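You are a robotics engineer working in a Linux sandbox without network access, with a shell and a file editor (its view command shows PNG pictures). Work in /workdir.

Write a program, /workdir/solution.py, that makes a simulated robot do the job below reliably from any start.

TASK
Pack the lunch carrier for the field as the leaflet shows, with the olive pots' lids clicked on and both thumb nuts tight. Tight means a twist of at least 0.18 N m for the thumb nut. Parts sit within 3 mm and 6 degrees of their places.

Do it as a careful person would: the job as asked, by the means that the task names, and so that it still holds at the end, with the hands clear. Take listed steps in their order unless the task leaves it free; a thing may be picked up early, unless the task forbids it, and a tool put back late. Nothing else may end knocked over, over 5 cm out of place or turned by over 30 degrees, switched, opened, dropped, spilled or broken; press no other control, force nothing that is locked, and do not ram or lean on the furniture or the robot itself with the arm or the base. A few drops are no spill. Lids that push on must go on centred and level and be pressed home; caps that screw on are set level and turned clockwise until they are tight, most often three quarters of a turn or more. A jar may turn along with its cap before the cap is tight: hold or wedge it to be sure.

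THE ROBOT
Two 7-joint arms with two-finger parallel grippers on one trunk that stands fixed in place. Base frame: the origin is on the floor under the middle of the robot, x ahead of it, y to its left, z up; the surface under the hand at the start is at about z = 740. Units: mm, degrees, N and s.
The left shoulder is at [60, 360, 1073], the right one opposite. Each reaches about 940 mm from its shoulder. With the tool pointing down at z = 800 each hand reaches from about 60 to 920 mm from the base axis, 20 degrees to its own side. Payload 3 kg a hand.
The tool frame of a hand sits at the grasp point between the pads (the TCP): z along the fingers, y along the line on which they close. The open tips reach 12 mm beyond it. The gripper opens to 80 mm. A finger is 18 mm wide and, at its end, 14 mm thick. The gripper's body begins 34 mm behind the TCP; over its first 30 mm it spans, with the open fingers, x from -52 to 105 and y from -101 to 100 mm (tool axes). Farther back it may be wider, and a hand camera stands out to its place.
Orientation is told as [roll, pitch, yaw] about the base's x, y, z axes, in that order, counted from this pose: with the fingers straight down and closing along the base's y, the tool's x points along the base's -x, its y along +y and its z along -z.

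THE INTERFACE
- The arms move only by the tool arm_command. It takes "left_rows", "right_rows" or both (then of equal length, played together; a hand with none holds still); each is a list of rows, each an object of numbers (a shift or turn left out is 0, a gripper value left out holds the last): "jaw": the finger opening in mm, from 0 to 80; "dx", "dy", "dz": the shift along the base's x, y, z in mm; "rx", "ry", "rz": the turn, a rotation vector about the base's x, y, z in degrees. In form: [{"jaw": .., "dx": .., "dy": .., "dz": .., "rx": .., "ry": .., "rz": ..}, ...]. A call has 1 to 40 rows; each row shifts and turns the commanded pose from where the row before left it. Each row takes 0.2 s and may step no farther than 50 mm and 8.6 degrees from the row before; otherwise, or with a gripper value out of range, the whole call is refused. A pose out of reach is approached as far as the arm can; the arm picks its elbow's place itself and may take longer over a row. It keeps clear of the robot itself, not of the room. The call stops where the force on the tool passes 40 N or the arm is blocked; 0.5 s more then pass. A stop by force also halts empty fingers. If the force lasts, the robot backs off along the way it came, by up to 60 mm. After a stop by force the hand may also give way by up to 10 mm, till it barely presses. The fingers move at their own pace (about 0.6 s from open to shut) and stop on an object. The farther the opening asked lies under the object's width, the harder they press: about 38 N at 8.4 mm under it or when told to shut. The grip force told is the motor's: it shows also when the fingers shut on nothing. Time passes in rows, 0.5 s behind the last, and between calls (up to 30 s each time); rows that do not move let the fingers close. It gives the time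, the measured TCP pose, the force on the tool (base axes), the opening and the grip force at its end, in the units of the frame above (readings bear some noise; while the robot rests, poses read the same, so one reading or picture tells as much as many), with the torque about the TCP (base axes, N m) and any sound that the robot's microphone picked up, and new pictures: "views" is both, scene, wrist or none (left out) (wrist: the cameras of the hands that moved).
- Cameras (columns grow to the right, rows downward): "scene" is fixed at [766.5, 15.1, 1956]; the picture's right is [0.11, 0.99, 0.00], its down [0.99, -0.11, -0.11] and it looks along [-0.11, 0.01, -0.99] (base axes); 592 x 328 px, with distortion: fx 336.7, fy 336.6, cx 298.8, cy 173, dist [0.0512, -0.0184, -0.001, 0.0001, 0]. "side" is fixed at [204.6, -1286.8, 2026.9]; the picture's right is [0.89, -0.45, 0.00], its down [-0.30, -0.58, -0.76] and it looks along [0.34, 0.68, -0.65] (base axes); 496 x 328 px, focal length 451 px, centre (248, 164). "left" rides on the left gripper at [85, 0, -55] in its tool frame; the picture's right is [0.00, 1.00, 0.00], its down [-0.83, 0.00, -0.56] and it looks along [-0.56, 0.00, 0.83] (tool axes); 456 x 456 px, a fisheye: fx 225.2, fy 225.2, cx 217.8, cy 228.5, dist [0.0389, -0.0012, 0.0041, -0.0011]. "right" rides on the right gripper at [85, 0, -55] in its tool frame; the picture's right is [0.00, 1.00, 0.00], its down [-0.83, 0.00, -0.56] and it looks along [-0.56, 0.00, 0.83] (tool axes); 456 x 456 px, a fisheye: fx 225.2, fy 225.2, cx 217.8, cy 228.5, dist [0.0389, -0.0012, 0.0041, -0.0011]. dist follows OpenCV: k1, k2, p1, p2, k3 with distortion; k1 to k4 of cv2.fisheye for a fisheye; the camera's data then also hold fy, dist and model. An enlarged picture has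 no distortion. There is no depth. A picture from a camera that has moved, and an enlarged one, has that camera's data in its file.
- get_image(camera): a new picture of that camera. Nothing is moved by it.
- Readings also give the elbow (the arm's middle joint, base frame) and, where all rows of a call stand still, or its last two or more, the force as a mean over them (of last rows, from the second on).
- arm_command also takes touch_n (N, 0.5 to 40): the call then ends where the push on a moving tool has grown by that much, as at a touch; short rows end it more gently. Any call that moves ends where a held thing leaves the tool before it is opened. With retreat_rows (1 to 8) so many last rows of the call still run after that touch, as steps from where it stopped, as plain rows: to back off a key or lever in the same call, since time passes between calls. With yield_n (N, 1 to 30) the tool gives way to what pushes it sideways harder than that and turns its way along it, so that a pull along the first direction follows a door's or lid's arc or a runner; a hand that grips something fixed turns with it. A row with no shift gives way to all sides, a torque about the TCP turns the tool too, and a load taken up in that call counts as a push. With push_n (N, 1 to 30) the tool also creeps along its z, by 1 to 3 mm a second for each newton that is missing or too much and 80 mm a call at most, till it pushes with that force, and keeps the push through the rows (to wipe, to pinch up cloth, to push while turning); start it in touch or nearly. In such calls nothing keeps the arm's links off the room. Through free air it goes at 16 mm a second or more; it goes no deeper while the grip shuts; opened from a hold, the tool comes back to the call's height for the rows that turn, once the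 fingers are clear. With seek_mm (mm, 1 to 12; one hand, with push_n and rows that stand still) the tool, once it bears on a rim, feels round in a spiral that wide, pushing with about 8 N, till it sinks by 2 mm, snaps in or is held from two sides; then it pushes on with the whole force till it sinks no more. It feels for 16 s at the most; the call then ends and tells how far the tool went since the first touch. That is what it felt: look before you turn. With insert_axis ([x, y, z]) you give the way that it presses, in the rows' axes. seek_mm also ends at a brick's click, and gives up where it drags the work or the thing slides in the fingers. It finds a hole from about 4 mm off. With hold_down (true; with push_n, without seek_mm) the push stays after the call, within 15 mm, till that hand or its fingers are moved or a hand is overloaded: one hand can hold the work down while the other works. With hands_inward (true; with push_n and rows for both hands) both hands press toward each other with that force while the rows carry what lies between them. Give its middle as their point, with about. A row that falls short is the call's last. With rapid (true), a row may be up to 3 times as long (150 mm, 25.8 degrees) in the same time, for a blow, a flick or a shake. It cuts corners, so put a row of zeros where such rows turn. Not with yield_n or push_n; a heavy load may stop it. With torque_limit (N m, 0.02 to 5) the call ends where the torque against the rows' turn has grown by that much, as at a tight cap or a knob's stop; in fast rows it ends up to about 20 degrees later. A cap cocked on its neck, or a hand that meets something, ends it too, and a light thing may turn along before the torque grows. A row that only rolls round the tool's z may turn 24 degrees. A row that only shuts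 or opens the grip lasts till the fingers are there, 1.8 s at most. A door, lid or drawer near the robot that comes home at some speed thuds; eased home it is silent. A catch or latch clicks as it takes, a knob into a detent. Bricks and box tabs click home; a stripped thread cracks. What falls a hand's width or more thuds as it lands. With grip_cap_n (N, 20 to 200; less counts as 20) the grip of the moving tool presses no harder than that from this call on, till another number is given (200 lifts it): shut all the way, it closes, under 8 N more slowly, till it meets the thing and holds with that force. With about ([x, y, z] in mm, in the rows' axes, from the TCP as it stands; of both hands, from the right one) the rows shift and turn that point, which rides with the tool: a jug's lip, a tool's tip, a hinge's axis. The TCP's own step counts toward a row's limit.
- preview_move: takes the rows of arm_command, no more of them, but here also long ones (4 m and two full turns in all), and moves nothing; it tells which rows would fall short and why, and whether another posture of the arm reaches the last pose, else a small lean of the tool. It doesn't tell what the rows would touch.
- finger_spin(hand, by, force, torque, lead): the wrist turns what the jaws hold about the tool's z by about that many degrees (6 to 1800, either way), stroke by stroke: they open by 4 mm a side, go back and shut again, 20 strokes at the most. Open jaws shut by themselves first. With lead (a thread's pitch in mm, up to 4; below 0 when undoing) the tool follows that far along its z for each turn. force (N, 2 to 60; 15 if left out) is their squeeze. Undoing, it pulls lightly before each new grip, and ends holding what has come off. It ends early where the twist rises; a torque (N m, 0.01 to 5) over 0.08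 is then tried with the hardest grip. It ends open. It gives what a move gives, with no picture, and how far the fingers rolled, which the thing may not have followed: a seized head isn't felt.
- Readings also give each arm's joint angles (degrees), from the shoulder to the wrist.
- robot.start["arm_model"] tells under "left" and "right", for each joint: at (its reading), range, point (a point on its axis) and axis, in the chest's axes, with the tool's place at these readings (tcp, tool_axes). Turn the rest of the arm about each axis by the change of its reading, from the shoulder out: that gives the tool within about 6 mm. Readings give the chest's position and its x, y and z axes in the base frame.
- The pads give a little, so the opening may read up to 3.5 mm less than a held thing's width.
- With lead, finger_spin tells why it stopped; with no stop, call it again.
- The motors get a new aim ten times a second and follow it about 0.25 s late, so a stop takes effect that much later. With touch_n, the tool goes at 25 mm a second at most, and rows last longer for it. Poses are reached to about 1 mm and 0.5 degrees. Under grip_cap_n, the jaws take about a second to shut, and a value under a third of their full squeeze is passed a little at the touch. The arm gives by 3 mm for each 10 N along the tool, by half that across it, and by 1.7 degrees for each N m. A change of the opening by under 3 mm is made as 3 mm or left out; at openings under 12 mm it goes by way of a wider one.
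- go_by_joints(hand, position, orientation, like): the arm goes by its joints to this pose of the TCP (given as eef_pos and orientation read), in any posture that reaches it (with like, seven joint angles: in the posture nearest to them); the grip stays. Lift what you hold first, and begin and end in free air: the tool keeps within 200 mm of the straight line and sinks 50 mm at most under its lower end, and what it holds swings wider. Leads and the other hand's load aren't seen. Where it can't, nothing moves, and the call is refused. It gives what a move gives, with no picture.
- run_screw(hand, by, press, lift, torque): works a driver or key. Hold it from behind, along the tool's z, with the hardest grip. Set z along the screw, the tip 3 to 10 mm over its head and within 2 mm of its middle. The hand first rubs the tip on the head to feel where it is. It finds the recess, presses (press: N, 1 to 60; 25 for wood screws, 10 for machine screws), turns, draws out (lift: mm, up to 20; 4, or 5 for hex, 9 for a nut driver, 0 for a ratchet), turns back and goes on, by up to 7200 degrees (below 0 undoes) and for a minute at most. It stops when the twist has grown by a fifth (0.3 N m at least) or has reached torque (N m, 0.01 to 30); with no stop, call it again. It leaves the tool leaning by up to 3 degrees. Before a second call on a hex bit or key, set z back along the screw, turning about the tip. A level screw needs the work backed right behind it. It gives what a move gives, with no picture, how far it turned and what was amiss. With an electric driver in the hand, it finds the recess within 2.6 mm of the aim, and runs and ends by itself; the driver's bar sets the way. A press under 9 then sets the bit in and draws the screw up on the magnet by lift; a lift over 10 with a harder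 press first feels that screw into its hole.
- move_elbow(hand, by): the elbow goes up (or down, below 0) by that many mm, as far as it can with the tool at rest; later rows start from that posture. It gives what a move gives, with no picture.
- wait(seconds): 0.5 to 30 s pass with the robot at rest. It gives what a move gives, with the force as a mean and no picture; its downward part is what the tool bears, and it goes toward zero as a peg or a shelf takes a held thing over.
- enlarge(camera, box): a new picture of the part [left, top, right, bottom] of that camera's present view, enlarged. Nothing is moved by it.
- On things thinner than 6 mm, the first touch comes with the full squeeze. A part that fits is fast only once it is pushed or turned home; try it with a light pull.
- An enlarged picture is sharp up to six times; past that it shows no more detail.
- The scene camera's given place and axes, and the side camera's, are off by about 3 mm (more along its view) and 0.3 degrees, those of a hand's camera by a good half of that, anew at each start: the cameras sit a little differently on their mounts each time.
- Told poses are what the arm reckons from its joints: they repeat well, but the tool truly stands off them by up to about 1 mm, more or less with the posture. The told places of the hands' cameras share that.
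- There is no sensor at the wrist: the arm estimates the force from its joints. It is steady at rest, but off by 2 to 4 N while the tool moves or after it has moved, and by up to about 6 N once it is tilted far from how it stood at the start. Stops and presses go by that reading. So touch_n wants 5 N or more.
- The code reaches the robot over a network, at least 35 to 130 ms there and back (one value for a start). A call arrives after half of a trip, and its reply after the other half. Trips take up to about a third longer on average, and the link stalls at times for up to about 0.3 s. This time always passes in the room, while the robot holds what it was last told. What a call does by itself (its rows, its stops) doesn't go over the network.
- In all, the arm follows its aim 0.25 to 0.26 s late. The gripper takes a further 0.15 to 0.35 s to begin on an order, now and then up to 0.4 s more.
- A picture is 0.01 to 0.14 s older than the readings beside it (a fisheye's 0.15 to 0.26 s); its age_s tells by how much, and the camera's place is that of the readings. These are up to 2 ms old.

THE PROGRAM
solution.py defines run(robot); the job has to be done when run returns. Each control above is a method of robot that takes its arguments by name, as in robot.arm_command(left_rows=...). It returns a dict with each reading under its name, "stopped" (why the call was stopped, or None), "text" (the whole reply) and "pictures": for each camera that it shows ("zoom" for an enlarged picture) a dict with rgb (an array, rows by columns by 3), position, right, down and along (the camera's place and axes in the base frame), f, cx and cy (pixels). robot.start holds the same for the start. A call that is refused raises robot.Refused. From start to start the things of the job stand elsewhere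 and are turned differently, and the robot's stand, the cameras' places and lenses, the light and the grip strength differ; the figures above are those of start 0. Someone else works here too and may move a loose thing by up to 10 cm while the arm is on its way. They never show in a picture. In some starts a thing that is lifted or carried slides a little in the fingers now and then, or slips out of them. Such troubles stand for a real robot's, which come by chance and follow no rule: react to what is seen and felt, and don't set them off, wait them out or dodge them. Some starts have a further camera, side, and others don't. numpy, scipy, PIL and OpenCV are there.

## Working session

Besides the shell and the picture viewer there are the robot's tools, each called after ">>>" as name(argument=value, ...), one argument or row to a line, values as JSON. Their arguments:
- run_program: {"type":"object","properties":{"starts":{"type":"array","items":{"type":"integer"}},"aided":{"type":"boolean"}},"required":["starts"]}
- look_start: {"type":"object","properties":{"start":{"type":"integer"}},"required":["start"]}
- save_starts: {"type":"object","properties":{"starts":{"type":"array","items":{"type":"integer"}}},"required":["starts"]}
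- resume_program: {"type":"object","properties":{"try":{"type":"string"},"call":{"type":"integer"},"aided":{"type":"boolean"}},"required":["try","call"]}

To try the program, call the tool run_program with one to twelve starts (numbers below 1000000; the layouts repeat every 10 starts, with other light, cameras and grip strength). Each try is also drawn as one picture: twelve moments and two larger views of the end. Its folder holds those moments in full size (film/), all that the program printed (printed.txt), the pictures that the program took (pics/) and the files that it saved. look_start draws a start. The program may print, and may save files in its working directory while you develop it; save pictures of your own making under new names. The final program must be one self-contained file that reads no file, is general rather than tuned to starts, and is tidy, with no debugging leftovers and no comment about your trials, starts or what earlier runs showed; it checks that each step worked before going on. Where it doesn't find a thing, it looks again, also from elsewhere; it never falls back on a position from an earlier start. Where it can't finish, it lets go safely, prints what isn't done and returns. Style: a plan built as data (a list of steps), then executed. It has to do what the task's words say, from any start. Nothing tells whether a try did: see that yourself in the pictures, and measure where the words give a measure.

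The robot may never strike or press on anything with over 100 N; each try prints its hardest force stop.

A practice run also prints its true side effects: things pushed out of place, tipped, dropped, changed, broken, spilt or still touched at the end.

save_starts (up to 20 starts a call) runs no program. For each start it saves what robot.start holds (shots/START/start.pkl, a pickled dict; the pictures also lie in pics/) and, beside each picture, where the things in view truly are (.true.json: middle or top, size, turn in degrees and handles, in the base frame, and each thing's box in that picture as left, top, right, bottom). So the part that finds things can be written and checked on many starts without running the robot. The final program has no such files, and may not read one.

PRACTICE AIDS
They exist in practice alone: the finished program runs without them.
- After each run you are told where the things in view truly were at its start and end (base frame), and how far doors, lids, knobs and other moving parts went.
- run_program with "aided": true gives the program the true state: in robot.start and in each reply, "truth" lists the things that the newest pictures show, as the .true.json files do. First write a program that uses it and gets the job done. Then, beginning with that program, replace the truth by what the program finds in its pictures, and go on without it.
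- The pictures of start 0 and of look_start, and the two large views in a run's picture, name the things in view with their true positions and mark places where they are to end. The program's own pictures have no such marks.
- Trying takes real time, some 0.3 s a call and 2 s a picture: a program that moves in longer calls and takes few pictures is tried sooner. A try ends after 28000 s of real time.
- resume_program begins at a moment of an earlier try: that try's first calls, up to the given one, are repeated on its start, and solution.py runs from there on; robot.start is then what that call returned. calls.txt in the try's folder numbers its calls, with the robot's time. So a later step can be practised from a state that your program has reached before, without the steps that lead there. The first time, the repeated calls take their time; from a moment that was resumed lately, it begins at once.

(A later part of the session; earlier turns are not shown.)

```bash
cd /workdir; wc -l src/*; cat dev/build.sh; cat src/a_geometry.py src/b_parts.py
```

```text
  105 src/a_geometry.py
  216 src/b_parts.py
  178 src/c_seeing.py
  272 src/d_arm.py
  719 src/e_packer.py
 1490 total
#!/bin/sh
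cd /workdir
cat src/a_geometry.py src/b_parts.py src/c_seeing.py src/d_arm.py src/e_packer.py > dev/prog.py
cat dev/prog.py "$@" > solution.py
python3 -m py_compile solution.py && wc -l solution.py
"""Packs the lunch carrier as its leaflet shows.

Lengths are in mm, angles in degrees. A pose is a 4x4 matrix in the base frame. A part's own frame
sits in the middle of its foot, with x along its ears or its bar.

The hand cameras find the parts by colour and measure them by their outlines. The arms lower
everything by touch, and each step is looked over before the next begins.
"""
import itertools
from contextlib import suppress
from dataclasses import dataclass, replace

import cv2
import numpy as np
from numpy.linalg import inv, multi_dot, norm
from scipy.ndimage import gaussian_filter1d, maximum_filter1d
from scipy.optimize import least_squares
from scipy.spatial.transform import Rotation


class Trouble(Exception):
    """Something did not go as expected; the step may be tried again."""


class OutOfReach(Trouble):
    """The arm can't get to where it should."""


class NoRoom(Trouble):
    """Other things are in the hand's way."""


# ---------------------------------------------------------------------------------------- geometry

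UP = np.array([0.0, 0.0, 1.0])
TABLE = 740.0


def unit(angle):
    angle = np.radians(angle)
    return np.stack([np.cos(angle), np.sin(angle), 0 * angle], -1)


def bearing(v):
    return np.degrees(np.arctan2(v[..., 1], v[..., 0]))


def wrap(angle, period=360):
    return (angle + period / 2) % period - period / 2


def pose(shift=(0, 0, 0), turn=(0, 0, 0)):
    """The pose (or poses) with this position and rotation vector."""
    shift, turn = np.broadcast_arrays(np.asarray(shift, float), np.asarray(turn, float))
    result = np.zeros(shift.shape[:-1] + (4, 4))
    result[..., :3, :3] = Rotation.from_rotvec(turn.copy(), degrees=True).as_matrix()
    result[..., :3, 3] = shift
    result[..., 3, 3] = 1
    return result


def upright(position, yaw=0.0):
    return pose(position, np.multiply.outer(yaw, UP))


def hand_pose(position, yaw, pitch=0.0, roll=0.0):
    """A tool pose from the angles in which the robot tells it."""
    return upright(position, yaw) @ pose(turn=(0, pitch, 0)) @ pose(turn=(roll, 0, 0)) @ pose(turn=(0, 180, 0))


def origin(frame):
    return frame[..., :3, 3]


def rotation_vector(frame):
    return Rotation.from_matrix(frame[:3, :3]).as_rotvec(degrees=True)


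def carried(frame, points):
    """Points given in a frame, in the axes that the frame is given in."""
    return np.asarray(points, float) @ frame[:3, :3].T + origin(frame)


def raised(frame, by):
    return pose(by * UP) @ frame


def at_height(frame, z):
    return raised(frame, z - origin(frame)[2])


def apart(a, b):
    """The distance between points as seen from above."""
    return norm(np.asarray(a)[..., :2] - np.asarray(b)[..., :2], axis=-1)


def rings(*circles, x=0.0):
    """Points on level circles (radius, height) round an upright axis through (x, 0)."""
    return np.concatenate([r * unit(np.linspace(0, 360, int(24 + 2.5 * r), endpoint=False)) + [x, 0, h]
                           for r, h in circles])


def lattice(*axes):
    return np.array(list(itertools.product(*axes)), float)


# ------------------------------------------------------------------------------------------- parts

FINGERTIP = 12.0        # beyond the TCP
STUD_OFFSET = 79.0      # from the carrier's middle to either rod
STUD_HEIGHT = 190.0
NUT_SEAT = 186.5        # where a nut rests before it is turned
THREAD = 0.8            # its pitch
TIN_RADIUS = 65.3
LEANS = (0, -5, 5, -10, 10, -15, 15, -22, 22, -28, 28)     # of the hand, to make room for it


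@dataclass(frozen=True, eq=False)
class Kind:
    """What is known of a kind of part: its shape, its looks and how it is held."""
    name: str
    radius: float           # of its footprint
    body: np.ndarray        # points that the hand has to keep clear of
    marks: tuple            # for spotting: (height, least score, [(colour, region, weight)])
    outline: list           # for measuring: [(shade that is stronger inside, samples, points of a convex shape)]
    grips: list = ()        # [(cost, the tool's pose in the part's frame)]
    jaws: tuple = ()        # opening to approach with, to ask for, to read when held, to let go with
    squeeze: float = 20     # N
    play: float = 3.2       # by how much the opening may read otherwise when held
    fold: int = 72          # in how many turns about its axis it looks the same
    least_fit: float = 0.33
    tipped: np.ndarray = None   # if it has fallen over: its pose past the balance, from which it settles the right way up

    @property
    def eared(self):
        """Whether it spans both rods."""
        return self.fold <= 2 and self.body[:, 0].max() > 60

    @property
    def freedom(self):
        """What is to be measured of it when it stands on a level: x and y, and the yaw if that counts."""
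        return (0, 1, 5) if self.fold <= 2 else (0, 1)

    @property
    def height(self):
        return self.body[:, 2].max()


def band(inner, outer):
    return lambda x, y: (np.hypot(x, y) >= inner) & (np.hypot(x, y) <= outer)


def strip(inner, outer, low, high):
    return lambda x, y: (abs(x) >= inner) & (abs(x) <= outer) & (y >= low) & (y <= high)


def laid(attitude, outline):
    return [(shade, count, carried(attitude, points)) for shade, count, points in outline]


def lean_cost(angle):
    return 0.04 * abs(angle) + (angle / 21) ** 4


def round_grips(tip, offsets=(0,)):
    """Grips across a round part with the fingertips at this height, leaning and off-centre."""
    grips = []
    for pitch, offset in itertools.product(LEANS, offsets):
        cos, sin, _ = unit(pitch)
        grips.append((lean_cost(pitch) + 0.15 * abs(offset), hand_pose((6 * sin - offset, 0, tip + FINGERTIP * cos), 0, pitch)))
    return grips


def cramped_grips(tip, *yaws):
    """The same at several yaws, the first being square to the part, for places where room counts for more than ease."""
    return [(cost / 3 + 0.03 * abs(yaw - yaws[0]), upright(0 * UP, yaw + side) @ grip)
            for yaw, side in lattice(yaws, (0, 180)) for cost, grip in round_grips(tip, (0, -4, 4, -8, 8))]


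def tin(name, marks, shade, **more):
    """A tin is pinched by its wall: best upright with the camera over the nearer ear, else leaning, for more reach."""
    def pinch(angle, side, pitch):
        return hand_pose(63.5 * unit(angle) + 48 * UP, angle + 90 * side, pitch)

    ears = [edge for x in (-STUD_OFFSET, STUD_OFFSET)
            for edge in (("cool", 24, rings((10.8, 45.5), x=x)), ("warm", 24, rings((5.4, 45.5), x=x)))]
    grips = [(0.1 * abs(abs(angle - 90) - 23), pinch(angle, np.sign(90 - angle), 0)) for angle in (55, 67, 113, 125)]
    grips += [(3.5 + 0.06 * abs(pitch), pinch(90 + angle, side, pitch))
              for angle, side, pitch in lattice((-66, -45, -23, 23, 45, 66), (-1, 1), (0, -15, 15, -28, 28, 40))]
    return Kind(name, TIN_RADIUS, rings(*lattice([61.5], np.arange(26, 55, 4)), (66, 54), (65, 30), (65, 10)), marks,
                [(shade, 120, rings((65.1, 53), (64, 0)))] + ears, grips, (20, 0, 4.5, 14), 200, fold=2, **more)


def fallen(kind, tilt, height, turn, tipped_height, outline=None, **changes):
    """A round part that rests tilted toward x, with its middle at a height, and is to be turned back by so much."""
    attitude = pose(height * UP, (0, tilt, 0)) @ pose(-kind.outline[0][2][:, 2].max() / 2 * UP)
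    grips = [(0, hand_pose((height + 3) * UP, 180, -turn / 3)), (1, hand_pose((height + 3) * UP, 0, 2 * turn / 3))]
    return replace(kind, body=rings((kind.radius + 1, height), (0.8 * kind.radius, 2 * height)),
                   outline=laid(attitude, outline or kind.outline), grips=grips, fold=72 if tilt == 180 else 1,
                   jaws=(*kind.jaws[:3], kind.jaws[3] + 4),
                   tipped=pose(tipped_height * UP, (0, -turn, 0)) @ pose(-height * UP), **changes)


FRAME = Kind("frame", 64, rings((64, 4)),
             (4, 0.66, [("pale", band(0, 60), 0.5), ("pale", band(0, 10), 0.5), ("pale", band(68, 76), -1)]),
             [("cool", 120, rings((64.2, 4), (64.2, 0)))]
             + [("cool", 40, lattice((58 * side, 90.5 * side), (-12, 12), [4])) for side in (-1, 1)],
             fold=2, least_fit=0.42)
RED_TIN = tin("red tin", (45, 0.5, [("red", band(0, 62), 1), ("red", band(72, 80), -1)]), "red", least_fit=0.22)
BLUE_TIN = tin("blue tin", (45, 0.5, [("blue", band(0, 62), 1), ("blue", band(72, 80), -1)]), "cool")
CREAM_TIN = tin("cream tin", (50, 0.55, [("pale", band(54, 64), 0.6), ("pale", band(0, 20), 0.4), ("pale", band(72, 80), -1)]),
                "cool", least_fit=0.31)
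PEPPER = Kind("pepper", 20.5, rings((18.5, 36), (20.5, 26), (20.5, 15)),
              (32, 0.4, [("yellow", band(15, 20), 1), ("yellow", band(0, 9), -0.7), ("yellow", band(25, 29), -0.7)]),
              [("green", 100, rings((12.4, 0), (19.6, 8), (20.4, 26), (16, 37))), ("red", 50, rings((13.6, 37)))],
              round_grips(21, (0, -4, 4)), (55, 30, 38.5, 43))
POT = Kind("olive pot", 24, rings((24, 28), (24, 15)),
           (26, 0.55, [("cool", band(0, 22), 0.6), ("dark", band(0, 20), 0.4), ("cool", band(28, 34), -1)]),
           [("light", 80, rings((23.8, 28))), ("dark", 80, rings((22.4, 28)))],
           round_grips(20, (0, -6, 6)), (62, 39, 47, 51), least_fit=0.36)
POT_LID = Kind("pot lid", 27, rings((27.3, 10), (27.3, 3)),
               (8, 0.55, [("green", band(0, 26), 1), ("green", band(31, 35), -0.7)]),
               [("green", 100, rings((26.6, 9.5), (26.6, 0)))],
               round_grips(3.5, (0, -6, 6)), (68, 46, 54, 58), least_fit=0.4)
BREAD = Kind("bread", 53, rings((53, 12), (46, 23), (36, 23)),
             (18, 0.43, [("crust", band(32, 49), 1), ("crust", band(0, 20), -0.7), ("crust", band(58, 64), -0.7)]),
             [("crust", 120, rings((51.5, 12), (48, 20), (48, 4))), ("hole", 80, rings((28, 12)))],
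             round_grips(7), (12, 29, 25, 15), least_fit=0.19)
COVER = Kind("carrier lid", 66, np.concatenate([rings((66, 9)), rings((12.5, 22))]),
             (12, 0.7, [("pale", band(25, 62), 0.6), ("dark", band(0, 9), 0.4), ("pale", band(70, 78), -1)]),
             [("light", 120, rings((65.1, 6))), ("dark", 60, rings((12.8, 21), (12.8, 10)))],
             round_grips(12), (40, 16, 25.5, 31), least_fit=0.45)
BAR = lattice(np.arange(-91, 92, 7), (-12, 12), (0, 4))
WOOD = np.concatenate([7 * unit(np.arange(0, 360, 30))[:, [2, 0, 1]] + [x, 0, 34.5] for x in (-27, -9, 9, 27)])
HANDLE = Kind("handle", 12, np.concatenate([BAR, WOOD, lattice((-41, 41), [0], (15, 30))]),
              (5, 0.6, [("cool", strip(45, 90, -11, 11), 1), ("cool", strip(0, 100, 16, 24), -0.6),
                        ("cool", strip(0, 100, -24, -16), -0.6), ("cool", strip(94, 100, -16, 16), -0.1)]),
              [("cool", 160, BAR)] + [("warm", 16, rings((2.9, 4), x=x)) for x in (-STUD_OFFSET, STUD_OFFSET)],
              [(lean_cost(roll) + 0.1 * abs(x), hand_pose((x, 0, 34), 0, 0, roll) @ pose(-4 * UP))
               for roll in LEANS for x in (0, -10, 10, -19, 19)],
              (34, 0, 14, 30), 200, fold=2, least_fit=0.35)
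NUT = Kind("thumb nut", 13, rings((13, 13)),
           (11, 0.5, [("yellow", band(4, 12), 1), ("yellow", band(17, 23), -1.5), ("dark", band(4, 12), -0.3)]),
           [("yellow", 80, rings((12.5, 13), (12.5, 0))), ("dark", 30, rings((2.55, 13)))],
           round_grips(4), (40, 0, 25, 32), 25, least_fit=0.36)
KINDS = (FRAME, RED_TIN, BLUE_TIN, CREAM_TIN, PEPPER, POT, POT_LID, BREAD, COVER, HANDLE, NUT)

# The same parts as they may lie after a fall.
LEANING_PEPPER = fallen(PEPPER, 50, 22.7, 50, 19, play=5.5, least_fit=0.2)
LYING_PEPPER = fallen(PEPPER, 89, 20, 68, 22, play=5.5, least_fit=0.2)
UPTURNED_PEPPER = fallen(PEPPER, 180, 19, 68, 22, least_fit=0.2)
LYING_POT = fallen(POT, 90, 24, 50, 26, [(None, 100, rings((24, 0), (24, 28))), ("black", 50, rings((22.4, 28)))],
                   least_fit=0.25)
UPTURNED_POT = fallen(POT, 180, 14, 78, 26, [(shade, 50, rings((23.3, 0))) for shade in ("light", "cool", None)], least_fit=0.3)
ON_SIDE = pose((0, 34.2, 11.8), (98, 0, 0))
FALLEN_HANDLE = replace(
    HANDLE, radius=38, body=carried(ON_SIDE, np.concatenate([BAR, WOOD])), fold=1, least_fit=0.48,
    marks=(10, 0.77, [("dark", strip(0, 24, -4, 4), 0.54), ("dark", strip(0, 24, -22, -14), -0.54),
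                      ("cool", strip(0, 86, 30, 34), 0.46), ("cool", strip(50, 86, 0, 16), -0.46)]),
    outline=laid(ON_SIDE, [("cool", 120, BAR[BAR[:, 1] > 0]), ("dark", 80, WOOD)]),
    grips=[(0.1 * abs(x), hand_pose((x, 0, 14), yaw)) for yaw in (0, 180) for x in (0, -12, 12)],
    jaws=(22, 0, 14, 30), tipped=pose((0, 0, 52), (-55, 0, 0)))
FALLEN = (LEANING_PEPPER, LYING_PEPPER, UPTURNED_PEPPER, LYING_POT, UPTURNED_POT, FALLEN_HANDLE)

# From afar, a tumbled pepper or pot is only a patch of colour.
PATCHES = (replace(PEPPER, marks=(22, 0.6, [("yellow", band(0, 18), 1), ("yellow", band(27, 31), -0.7)])),
           replace(POT, marks=(36, 0.55, [("pale", band(0, 14), 1), ("cool", band(28, 34), -1),
                                          *((colour, band(0, 14), -1) for colour in ("green", "blue", "yellow"))])))

# Other ways to hold parts, as (grips, jaws), which are only good for getting them out of a tight spot.
MAKESHIFTS = {
    HANDLE: [([(1, hand_pose((19, 0, 34), yaw, pitch, roll) @ pose(-4 * UP))
               for yaw, pitch, roll in lattice((0, 180), (-28, 28), (-22, 0, 22))], HANDLE.jaws),
             ([(1, hand_pose((78, 0, 1), yaw, pitch) @ pose((9 * np.sign(pitch), 0, -FINGERTIP)))
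               for yaw, pitch in lattice((0, 180), (-28, -15, 0, 15, 28, 42))], (34, 0, 24, 30))],
    LYING_POT: [(cramped_grips(34, 90, 75, 105, 65, 115), (44, 19, 27.5, 42)), (cramped_grips(19, 0, -12, 12), LYING_POT.jaws)],
    **{kind: [(cramped_grips(19, 0, -10, 10), PEPPER.jaws), (cramped_grips(19, 90, *range(20, 161, 20)), (55, 27, 40, 49))]
       for kind in (LEANING_PEPPER, LYING_PEPPER)},
    **{kind: [(cramped_grips(20, 0), PEPPER.jaws)] for kind in (PEPPER, UPTURNED_PEPPER)},
    **{kind: [(cramped_grips(20, 0), POT.jaws)] for kind in (POT, UPTURNED_POT)},
}

# From above, a stud's tip is a grey disc in a faintly beige chamfer on the grey shoulder of its rod.
STUD = Kind("stud", 4.5, rings(*lattice([4.5], np.arange(10, 191, 9))), (),
            [(shade, 40, rings((1.48, STUD_HEIGHT))) for shade in ("grey", None)]
            + [(shade, 40, rings((2.5, STUD_HEIGHT - 1))) for shade in ("beige", None)], least_fit=0.32)


@dataclass(eq=False)
class Thing:
    kind: Kind
    pose: np.ndarray

    @property
    def place(self):
        return origin(self.pose)

    @property
    def on_table(self):
        return self.place[2] < TABLE + 2

    @property
    def opening(self):
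        """Of the jaws that come for it: wide on the table, narrow in the carrier."""
        return self.kind.jaws[0 if self.on_table else 3]

    def body(self):
        return carried(self.pose, self.kind.body)

    def footprint(self):
        points = level_grid(self.place, 96, 6).reshape(-1, 3)
        return points[self.room(points) < 3]

    def room(self, points):
        """How far these points lie outside its footprint, ears and bar included."""
        local = carried(inv(self.pose), points)[..., :2]
        room = norm(local, axis=-1) - self.kind.radius
        if self.kind.eared:
            room = np.minimum(room, np.hypot(np.maximum(abs(local[..., 0]) - STUD_OFFSET, 0), local[..., 1]) - 13)
        return room
```

```bash
cd /workdir; cat src/c_seeing.py
```

```text
# ------------------------------------------------------------------------------------------ seeing

SHADES = {
    "light": lambda light, rg, gb: light,
    "dark": lambda light, rg, gb: -light,
    "black": lambda light, rg, gb: np.exp(10 - 3 * light),
    "red": lambda light, rg, gb: rg,
    "yellow": lambda light, rg, gb: gb,
    "green": lambda light, rg, gb: np.minimum(-rg, gb),
    "warm": lambda light, rg, gb: rg + gb,
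    "cool": lambda light, rg, gb: -rg - gb,
    "beige": lambda light, rg, gb: 3 * (rg + gb),
    "grey": lambda light, rg, gb: -3 * (rg + gb),
    "crust": lambda light, rg, gb: light + gb,
    "hole": lambda light, rg, gb: -light - gb,
}


def camera_pose(data):
    frame = pose(data["position"])
    frame[:3, :3] = Rotation.from_matrix(np.transpose([data[k] for k in ("right", "down", "along")])).as_matrix()
    return frame


class Picture:
    """A hand camera's picture with the pose that it was taken from."""

    def __init__(self, data, camera):
        self.data, self.camera, self.eye = data, camera, origin(camera)
        self.fisheye = data.get("model") == "fisheye"
        red, green, blue = np.log(cv2.GaussianBlur(data["rgb"].astype(np.float32), (0, 0), 0.6) + 6).transpose(2, 0, 1)
        self.tone = np.dstack([(red + green + blue) / 3, red - green, green - blue])

    def project(self, points):
        data = self.data
        local = carried(inv(self.camera), points)
        if self.fisheye:
            radius = norm(local[..., :2], axis=-1) + 1e-9
            angle = np.arctan2(radius, local[..., 2])
            scale = angle * np.polyval([*data["dist"][::-1], 1], angle ** 2) / radius
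        else:
            scale = 1 / np.maximum(local[..., 2], 1)
        return local[..., :2] * scale[..., None] * [data["f"], data.get("fy", data["f"])] + [data["cx"], data["cy"]]

    def shows(self, points):
        pixels, size = self.project(points), np.array(self.tone.shape[1::-1])
        inside = ((pixels > 4) & (pixels < size - 5)).all(-1)
        return inside & (norm(pixels - size / 2, axis=-1) < 0.52 * size[0]) if self.fisheye else inside

    def tones(self, points):
        """Log brightness, red over green and green over blue, where a 2D array of points is seen."""
        pixels = self.project(points).astype(np.float32)
        return cv2.remap(self.tone, pixels, None, cv2.INTER_LINEAR).transpose(2, 0, 1)

    def contrast(self, shade, points, outward):
        """From -1 to 1: how much stronger the shade is inside these edge points than outside.

        Without a shade: how much more the picture changes across the edge than along it.
        """
        inner, outer = self.tones(points - outward), self.tones(points + outward)
        if shade is None:
            along = np.cross(points - self.eye, outward) / norm(points - self.eye, axis=-1, keepdims=True)
            across, along = norm(inner - outer, axis=0), norm(self.tones(points - along) - self.tones(points + along), axis=0)
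            return (across - along) / (across + along + 0.05)
        step = SHADES[shade](*inner) - SHADES[shade](*outer)
        return step / (abs(step) + 0.1)


def ramp(x, low, high):
    return np.clip((x - low) / (high - low), 0, 1)


def colours(picture, points, wood):
    """How well each colour, as it differs from the table's wood, matches what is seen at these points."""
    light, rg, gb = picture.tones(points) - wood[:, None, None]
    cool = ramp(-rg - gb, 0.1, 0.25) * ramp(-gb, 0.02, 0.1)
    rough = cv2.blur(abs(light - cv2.blur(light, (3, 3))), (3, 3))
    return {"red": ramp(rg, 0.3, 0.55), "blue": ramp(-rg, 0.2, 0.35) * ramp(-gb, 0.3, 0.45),
            "green": ramp(-rg, 0.22, 0.32) * ramp(gb, -0.2, -0.1), "yellow": ramp(gb - rg, 0.08, 0.22),
            "cool": cool, "pale": cool * ramp(light, -0.6, -0.3), "dark": ramp(-light, 0.15, 0.45),
            "crust": ramp(rough, 0.008, 0.02) * ramp(cv2.blur(rg + gb, (3, 3)), -0.05, 0.08)}


def level_grid(middle, half, cell=2.0):
    steps = np.arange(-half, half + 1, cell)
    return lattice(steps, steps, [0]).reshape(len(steps), -1, 3) + middle


def wood_tone(picture):
    """The commonest tone of the table, in the part of the picture that the gripper doesn't fill."""
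    points = level_grid((760, picture.eye[1], TABLE), 200, 8)
    clear = picture.shows(points) & (picture.project(points)[..., 1] < 0.65 * len(picture.tone))
    return np.median(picture.tones(points)[:, clear], axis=1)


def ear_yaw(picture, wood, middle):
    """The direction in which metal stands out on both sides of a rim round this middle."""
    yaws = np.arange(0, 180, 2.0)
    ears = colours(picture, middle + unit(yaws)[:, None] * np.r_[-88:-73, 74:89][:, None], wood)["pale"]
    return yaws[gaussian_filter1d(ears.mean(1), 2.5, mode="wrap").argmax()]


def spot(picture, wood, kind, middle, reach):
    """(score, thing) for all that looks like this kind and stands within reach of the middle, on its level."""
    height, least, marks = kind.marks
    cells = level_grid(middle + height * UP, reach + 100)
    seen = colours(picture, cells, wood)
    offsets = level_grid(0, 100)
    yaws = [0.0] if kind.radius > 60 or not kind.eared else np.arange(0, 360 / kind.fold, 5)

    def mean(colour, mask):
        return cv2.filter2D(seen[colour], -1, mask.astype(np.float32) / mask.sum())

    scores = np.array([sum(weight * mean(colour, region(offsets @ unit(yaw), offsets @ unit(yaw + 90)))
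                           for colour, region, weight in marks) for yaw in yaws])
    score = scores.max(0)
    found = []
    for i, j in np.argwhere((score == cv2.dilate(score, np.ones((13, 13)))) & (score > least) & (apart(cells, middle) < reach)):
        yaw = ear_yaw(picture, wood, cells[i, j]) if kind.eared and len(yaws) == 1 else yaws[scores[:, i, j].argmax()]
        found.append((score[i, j], Thing(kind, upright(cells[i, j] - height * UP, yaw))))
    return found


def silhouette(points, eye, count):
    """Evenly spaced points on the outline of a convex shape as the eye sees it, with their outward normals."""
    middle = points.mean(0)
    rays = points - eye
    flat = rays @ np.linalg.svd([middle - eye])[2][1:].T / (rays @ (middle - eye))[:, None] * norm(middle - eye) ** 2
    corners = points[cv2.convexHull(flat.astype(np.float32), returnPoints=False)[:, 0]]
    sides = np.roll(corners, -1, 0) - corners
    ends = np.cumsum(norm(sides, axis=1))
    spaced = (np.arange(count) + 0.5) / count * ends[-1]
    i = np.searchsorted(ends, spaced)
    along = sides[i] / norm(sides[i], axis=1, keepdims=True)
    edge = corners[i] + sides[i] - along * (ends[i] - spaced)[:, None]
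    normal = np.cross(along, edge - eye)
    return edge, normal / norm(normal, axis=1, keepdims=True) * np.sign(((edge - middle) * normal).sum(1, keepdims=True))


def fit(pictures, outline, guess, reach, free=(0, 1), axes=None):
    """The pose near the guess at which an outline matches the pictures best, and how well (0 to 1).

    free lists what may change, of the shifts (0 to 2) and turns (3 to 5) in the given axes (the part's own
    if left out). A search over a grid comes first, then least squares on the nearest edges.
    """
    axes = guess if axes is None else axes
    size = max(norm(carried(inv(axes) @ guess, points), axis=1).max() for _, _, points in outline)
    twists = np.diag([1, 1, 1] + [1 / size] * 3)[list(free)]
    middle = carried(guess, outline[0][2].mean(0))
    pixel = 1 / norm(np.diff(pictures[0].project([middle, middle + pictures[0].camera[:3, 0]]), axis=0))
    steps = np.linspace(-1, 1, int(2500 ** (1 / len(free))) | 1)
    for span in (reach, reach / 4, 0, 0, 0):
        edges = []
        for picture, (shade, count, points) in itertools.product(pictures, outline):
            edge, normal = silhouette(carried(guess, points), picture.eye, count // 2 if span else count)
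            local = carried(inv(axes), edge)
            motion = (twists[:, None, :3] + np.cross(twists[:, None, 3:], local)) @ axes[:3, :3].T
            edges.append((picture, shade, edge, normal, motion))
        if span:
            trials = span * lattice(*[steps] * len(free))
            width = max(0.7 * span * (steps[1] - steps[0]), 1.5 * pixel)
            score = sum((picture.contrast(shade, edge + np.tensordot(trials, motion, 1), width * normal)
                         * picture.shows(edge)).sum(1) for picture, shade, edge, normal, motion in edges)
            change = trials[np.argmax(score - 0.1 * norm(trials, axis=1) / span)]
        else:
            offsets = np.linspace(-1, 1, 61) * max(min(1.2, 0.1 * np.ptp(outline[0][2][:, 0])), 3 * pixel)
            strength = np.hstack([picture.contrast(shade, edge + offsets[:, None, None] * normal, 1.5 * pixel * normal)
                                  for picture, shade, edge, normal, _ in edges])
            strength = gaussian_filter1d(strength, 0.7 * pixel / (offsets[1] - offsets[0]), axis=0)
            shown = np.concatenate([picture.shows(edge) for picture, _, edge, _, _ in edges])
            miss = offsets[strength.argmax(0)]
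            weight = shown * strength.max(0).clip(0) * (1 - (miss / offsets[-1]) ** 2)
            lever = np.hstack([(motion * normal).sum(-1) for *_, normal, motion in edges]) * weight
            change = np.linalg.solve(lever @ lever.T + 0.3 * np.eye(len(free)), lever @ (weight * miss))
        twist = change @ twists
        guess = axes @ pose(twist[:3], np.degrees(twist[3:])) @ inv(axes) @ guess
    return guess, weight.sum() / max(shown.sum(), len(shown) / 3)
```

```bash
cd /workdir; cat src/d_arm.py
```

```text
# -------------------------------------------------------------------------------------------- arms

EASY_POSTURE = [0, 15, 0, 100, 0, 65, 0]


def box_distance(*excess):
    excess = np.stack(np.broadcast_arrays(*excess))
    return norm(np.maximum(excess, 0), axis=0) + np.minimum(excess.max(0), 0)


class Arm:
    """One arm with its gripper and camera."""

    def __init__(self, robot, side):
        self.robot, self.side, self.sign = robot, side, 1 if side == "left" else -1
        self.model = robot.start["arm_model"][side]
        self.pivots = np.add(self.model["point"], robot.start["chest position"])
        self.shoulder = self.pivots[0]
        self.handy_place = self.shoulder + [600, 0, 0]
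        self.held = None            # the kind of part in the fingers
        self.grip = None            # the tool's pose in that part's frame, while it is carried
        self.mount = pose()         # how the camera sits off its told pose
        self.zeros = np.zeros(7)    # how the joints stand off their readings
        self.sounds = ""
        self.floor = TABLE + STUD_HEIGHT + 16   # fingertips and whatever they hold travel above this
        self.read(robot.start)
        self.lens = robot.start["pictures"][side]
        self.lens_on_tool = inv(self.pose) @ camera_pose(self.lens)

    def read(self, reply):
        self.joints = np.array(reply[f"{self.side}_joint angles"])
        self.error = self.misreckoning(self.joints, self.zeros)
        self.pose = self.error @ hand_pose(reply[f"{self.side}_eef_pos"], *reply[f"{self.side}_orientation"][::-1])
        self.gap = reply[f"{self.side}_finger_gap"]
        self.force = np.array(reply[f"{self.side}_wrist_force"])
        self.torque = reply[f"{self.side}_ft_torque"][2]
        self.sounds += " ".join(line for line in reply["text"].splitlines() if line.startswith("heard"))
        return reply

    def misreckoning(self, joints, zeros):
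        """The motion from the tool's told pose to its true one, if the joints stand off their readings by so much."""
        told, true = (multi_dot(pose(self.pivots, self.model["axis"] * (angles - self.model["at"])[:, None]) @ pose(-self.pivots))
                      for angles in (joints, joints + zeros))
        return true @ inv(told)

    def calibrate(self, sightings, point):
        """Finds the camera's mount and the joints' zeros from (joints, picture, point as seen in it) of one fixed point."""
        def misses(values):
            shift, turn, offset, zeros = np.split(values, (3, 6, 9))
            result = []
            for joints, picture, seen in sightings:
                camera = self.misreckoning(joints, zeros) @ camera_pose(picture.data) @ pose(shift, turn)
                ray, local = carried(inv(picture.camera), seen), carried(inv(camera), point + offset)
                result.append(local[:2] - ray[:2] / ray[2] * local[2])
            return np.ravel(result)

        spread = np.repeat([1.5, 0.2, 20, 1, 0.12], [3, 3, 2, 1, 7])
        values = least_squares(lambda v: np.r_[misses(v) / 0.2, v / spread], 0 * spread).x
        if abs(misses(values)).max() > 1:
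            raise Trouble("the views of the stud don't agree")
        self.mount, self.zeros = pose(values[:3], values[3:6]), values[9:]

    @property
    def place(self):
        return origin(self.pose)

    @property
    def wound(self):
        """How far upper arm or forearm have rolled."""
        return abs(self.joints[[2, 4]]).max()

    def twist(self, tool):
        """How far the wrist's last joint is from the middle of its range."""
        return wrap(bearing(tool[..., :3, 1]) - 90 - bearing(origin(tool) - self.shoulder) + 45 * self.sign)

    def slack(self, tool):
        """How much reach the arm has to spare."""
        axis = tool[..., :3, 2]
        to_wrist = origin(tool) - 207 * axis - self.shoulder
        along = (to_wrist * axis).sum(-1)
        return 719.4 - np.hypot(along, np.sqrt((to_wrist ** 2).sum(-1) - along ** 2) - 88)

    def reaches(self, tool, spare=6):
        """Whether arm and wrist allow a pose; a hand that leans far uses up some of the wrist's range."""
        return (self.slack(tool) > spare) & (abs(self.twist(tool)) < np.minimum(150, -172 * tool[..., 2, 2]))

    def serves(self, places, margin=0.0):
        """Whether these places are within easy reach, and not far into the other arm's side."""
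        return (apart(places, self.shoulder) < 770 + margin) & (places[..., 1] * self.sign > -130 - margin)

    def clearance(self, tool, gap, points):
        """The least distance of these points from fingers, gripper body, camera and wrist."""
        x, y, z = carried(inv(tool), points).T
        flare = ramp(-z, 5, 22)
        return np.min([
            box_distance(abs(x) - 9 - 1.5 * flare, np.maximum(gap / 2 - abs(y), abs(y) - gap / 2 - 14 - 11.5 * flare), z - FINGERTIP),
            box_distance(abs(x) - 20 - 12 * ramp(-z, 34, 74), abs(y) - 101, z + 34),
            box_distance(abs(x + 40) - 12, abs(y) - 18, z + 43),
            box_distance(abs(x - 60) - 45, abs(y) - 13, z + 48),
            box_distance(np.hypot(x, y) - 46, z + 106),
            box_distance(abs(x) - 35, abs(y - 45 * self.sign) - 47, z + 108)], initial=99)

    def command(self, rows, **options):
        """Plays rows, as many as there are; tells whether a touch ended them."""
        for first in range(0, len(rows), 40):
            reply = self.read(self.robot.arm_command(**{f"{self.side}_rows": rows[first:first + 40]}, **options))
            if self.held and (not self.holds(self.held) or "left the tool" in (reply["stopped"] or "")):
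                lost, self.held, self.grip = self.held, None, None
                raise Trouble(f"the {lost.name} has left the fingers")
            if reply["stopped"] and "touch_n" not in options:
                raise Trouble(reply["stopped"])
            if reply["stopped"]:
                return True
        return False

    def holds(self, kind):
        return abs(self.gap - kind.jaws[2]) < kind.play

    def jaw(self, opening, **options):
        self.command([{"jaw": float(opening)}], **options)

    def shift(self, by, step=10.0, **options):
        count = int(np.ceil(norm(by) / step))
        return self.command([dict(zip(("dx", "dy", "dz"), map(float, np.divide(by, count))))] * count, **options)

    def spin(self, by, torque):
        """Grips, turns clockwise in one stroke and opens; tells whether the twist rose to this torque."""
        stopped = self.read(self.robot.finger_spin(hand=self.side, by=by, force=15, torque=torque, lead=THREAD))["stopped"]
        if stopped and "twist" not in stopped:
            raise Trouble(stopped)
        return bool(stopped)

    def try_torque(self):
        """Grips hard and turns a little clockwise; gives the torque held, by which the reading drops as the jaws open."""
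        opening = self.gap
        self.jaw(0, grip_cap_n=200)
        self.command([{"rz": -1.0}] * 8)
        loaded = self.torque
        self.jaw(opening)
        return loaded - self.torque

    def angles(self, tool):
        """Yaw, pitch and roll, the yaw taken within the wrist's range."""
        angles = Rotation.from_matrix((tool @ pose(turn=(0, 180, 0)))[:3, :3]).as_euler("ZYX", degrees=True)
        middle = bearing(origin(tool) - self.shoulder) - 45 * self.sign
        return np.r_[wrap(angles[0] - middle) + middle, angles[1:]]

    def path(self, goals, step):
        """The poses that lead from the present one through these, as straight as the arm's reach allows."""
        path = [self.pose]
        for goal in goals:
            start, end = (np.r_[origin(tool), self.angles(tool)] for tool in (path[-1], goal))
            count = int(norm((end - start) / np.repeat([step, 7.5], 3))) + 1
            path += [self.drawn_in(hand_pose(p[:3], *p[3:])) for p in np.linspace(start, end, count + 1)[1:]]
        return path

    def go(self, *goals, step=40.0, rest=2, **options):
        """Moves through poses, and rests at the last for some rows."""
        path = self.path(goals, step)
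        rows = [dict(zip(("dx", "dy", "dz", "rx", "ry", "rz"), map(float, np.r_[origin(b) - origin(a), rotation_vector(b @ inv(a))])))
                for a, b in zip(path, path[1:])]
        touched = self.command(rows + [{"dx": 0.0}] * rest, **options)
        if not touched and max(self.off(path[-1])) > 6:
            raise OutOfReach(f"the {self.side} arm doesn't reach {origin(goals[-1]).round()}")
        return touched

    def off(self, goal):
        """By how many mm and degrees the tool is off a pose."""
        return norm(origin(goal) - self.place), norm(rotation_vector(inv(self.pose) @ goal))

    def settle(self, goal):
        """Takes out what is left of the error after a move."""
        for _ in range(3):
            if max(np.divide(self.off(goal), (0.5, 0.35))) > 1:
                self.go(goal, step=5)

    def overhead(self, tool, grip=None):
        """The pose (or poses) at travel height over this one."""
        grip = self.grip if grip is None else grip
        top = tool.copy()
        top[..., 2, 3] = np.maximum(top[..., 2, 3], self.floor + (FINGERTIP if grip is None else max(FINGERTIP, grip[2, 3])))
        return top

    def drawn_in(self, tool):
        return pose(unit(bearing(self.shoulder - origin(tool))) * max(0, 3 - self.slack(tool))) @ tool

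    def rise(self):
        top = self.overhead(self.pose)
        if origin(top)[2] - self.place[2] > 70:
            self.shift(50 * UP)
        if origin(top)[2] - self.place[2] > 3:
            self.go(top, step=30, rest=1)

    def travel(self, goal):
        """Goes up, and across to above the goal."""
        self.rise()
        self.go(self.overhead(goal))

    def descend(self, goal):
        """Comes down through what should be free air."""
        for _ in range(2):
            if not self.go(goal, step=5, touch_n=7):
                return
            self.shift(4 * UP)
        raise NoRoom("something is in the way")

    def lower(self, height, beyond):
        """Feels its way down over this height and a little beyond, slowly at first and at last."""
        levels = np.minimum.accumulate([height, max(height - 24, 8), 8, -beyond])
        for drop, step in zip(-np.diff(levels), (1.5, 5, 1)):
            if drop > 0.2 and self.shift(-drop * UP, step, touch_n=5):
                return

    def park(self):
        """Takes the arm out of the other's way, and unwinds it there so that the elbow points up."""
        rest = [670, 480 * self.sign, 1060]
        if norm(rest - self.place) > 20:
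            self.rise()
            with suppress(OutOfReach):
                self.go(hand_pose(rest, 0))
        if self.wound > 25:
            with suppress(self.robot.Refused):
                self.read(self.robot.go_by_joints(hand=self.side, position=rest, orientation=[0, 0, 0], like=EASY_POSTURE))

    def view(self, point, distance, yaw=None, pitches=(0, 15, 30)):
        """Brings the camera straight over a point, turned as near to the yaw as the arm allows."""
        yaw = self.angles(self.pose)[0] if yaw is None else yaw
        yaws = np.arange(0, 360, 5.0)
        for pitch in pitches:
            tools = hand_pose((0, 0, 0), yaws, pitch)
            tools[:, :3, 3] = point + distance * UP - origin(tools @ self.lens_on_tool)
            tools = self.overhead(tools)
            possible = self.reaches(tools, 10)
            if possible.any():
                self.rise()
                return self.go(tools[possible][abs(wrap(yaws[possible] - yaw)).argmin()], rest=3)
        raise OutOfReach(f"the {self.side} camera can't get over {np.round(point)}")

    def photo(self, point=None, radius=0.0):
        """A picture from where the arm rests: the whole view, or enlarged round a point."""
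        if point is not None:
            expected = Picture(self.lens, self.pose @ self.lens_on_tool)
            half = max(38, radius * self.lens["f"] / norm(point - expected.eye))
            if half < 130:
                size = np.array(expected.tone.shape[1::-1])
                middle = np.clip(expected.project(point), half, size - half)
                box = [int(edge) for edge in np.r_[middle - half, middle + half]]
                data = self.robot.enlarge(camera=self.side, box=box)["pictures"]["zoom"]
                return Picture(data, self.error @ camera_pose(data) @ self.mount)
        data = self.robot.get_image(camera=self.side)["pictures"][self.side]
        return Picture(data, self.error @ camera_pose(data) @ self.mount)

    def photos_round(self, point, radius):
        """Pictures of a point from four sides, which together tell heights and which way a thing faces."""
        distance = max(130, 2.2 * radius, self.floor + 70 - point[2])
        pictures = []
        for yaw in np.array([-135, -45, 45, 135]) * self.sign:
            with suppress(OutOfReach):
                self.view(point - 0.36 * distance * unit(yaw), distance, yaw)
                pictures.append(self.photo(point, radius))
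        return pictures

    def measure(self, kind, guess, reach, free=None, edges=None, rigour=1.0):
        """A part's pose by its outline (or the first few edges of it) in a close picture; None if it isn't there."""
        outline = kind.outline[:edges]
        points = carried(guess, np.concatenate([points for _, _, points in outline]))
        middle = (points.min(0) + points.max(0)) / 2
        picture = self.photo(middle, norm(points - middle, axis=1).max() + reach + 3)
        found, score = fit([picture], outline, guess, reach, free or kind.freedom)
        return found if score > rigour * kind.least_fit else None
```

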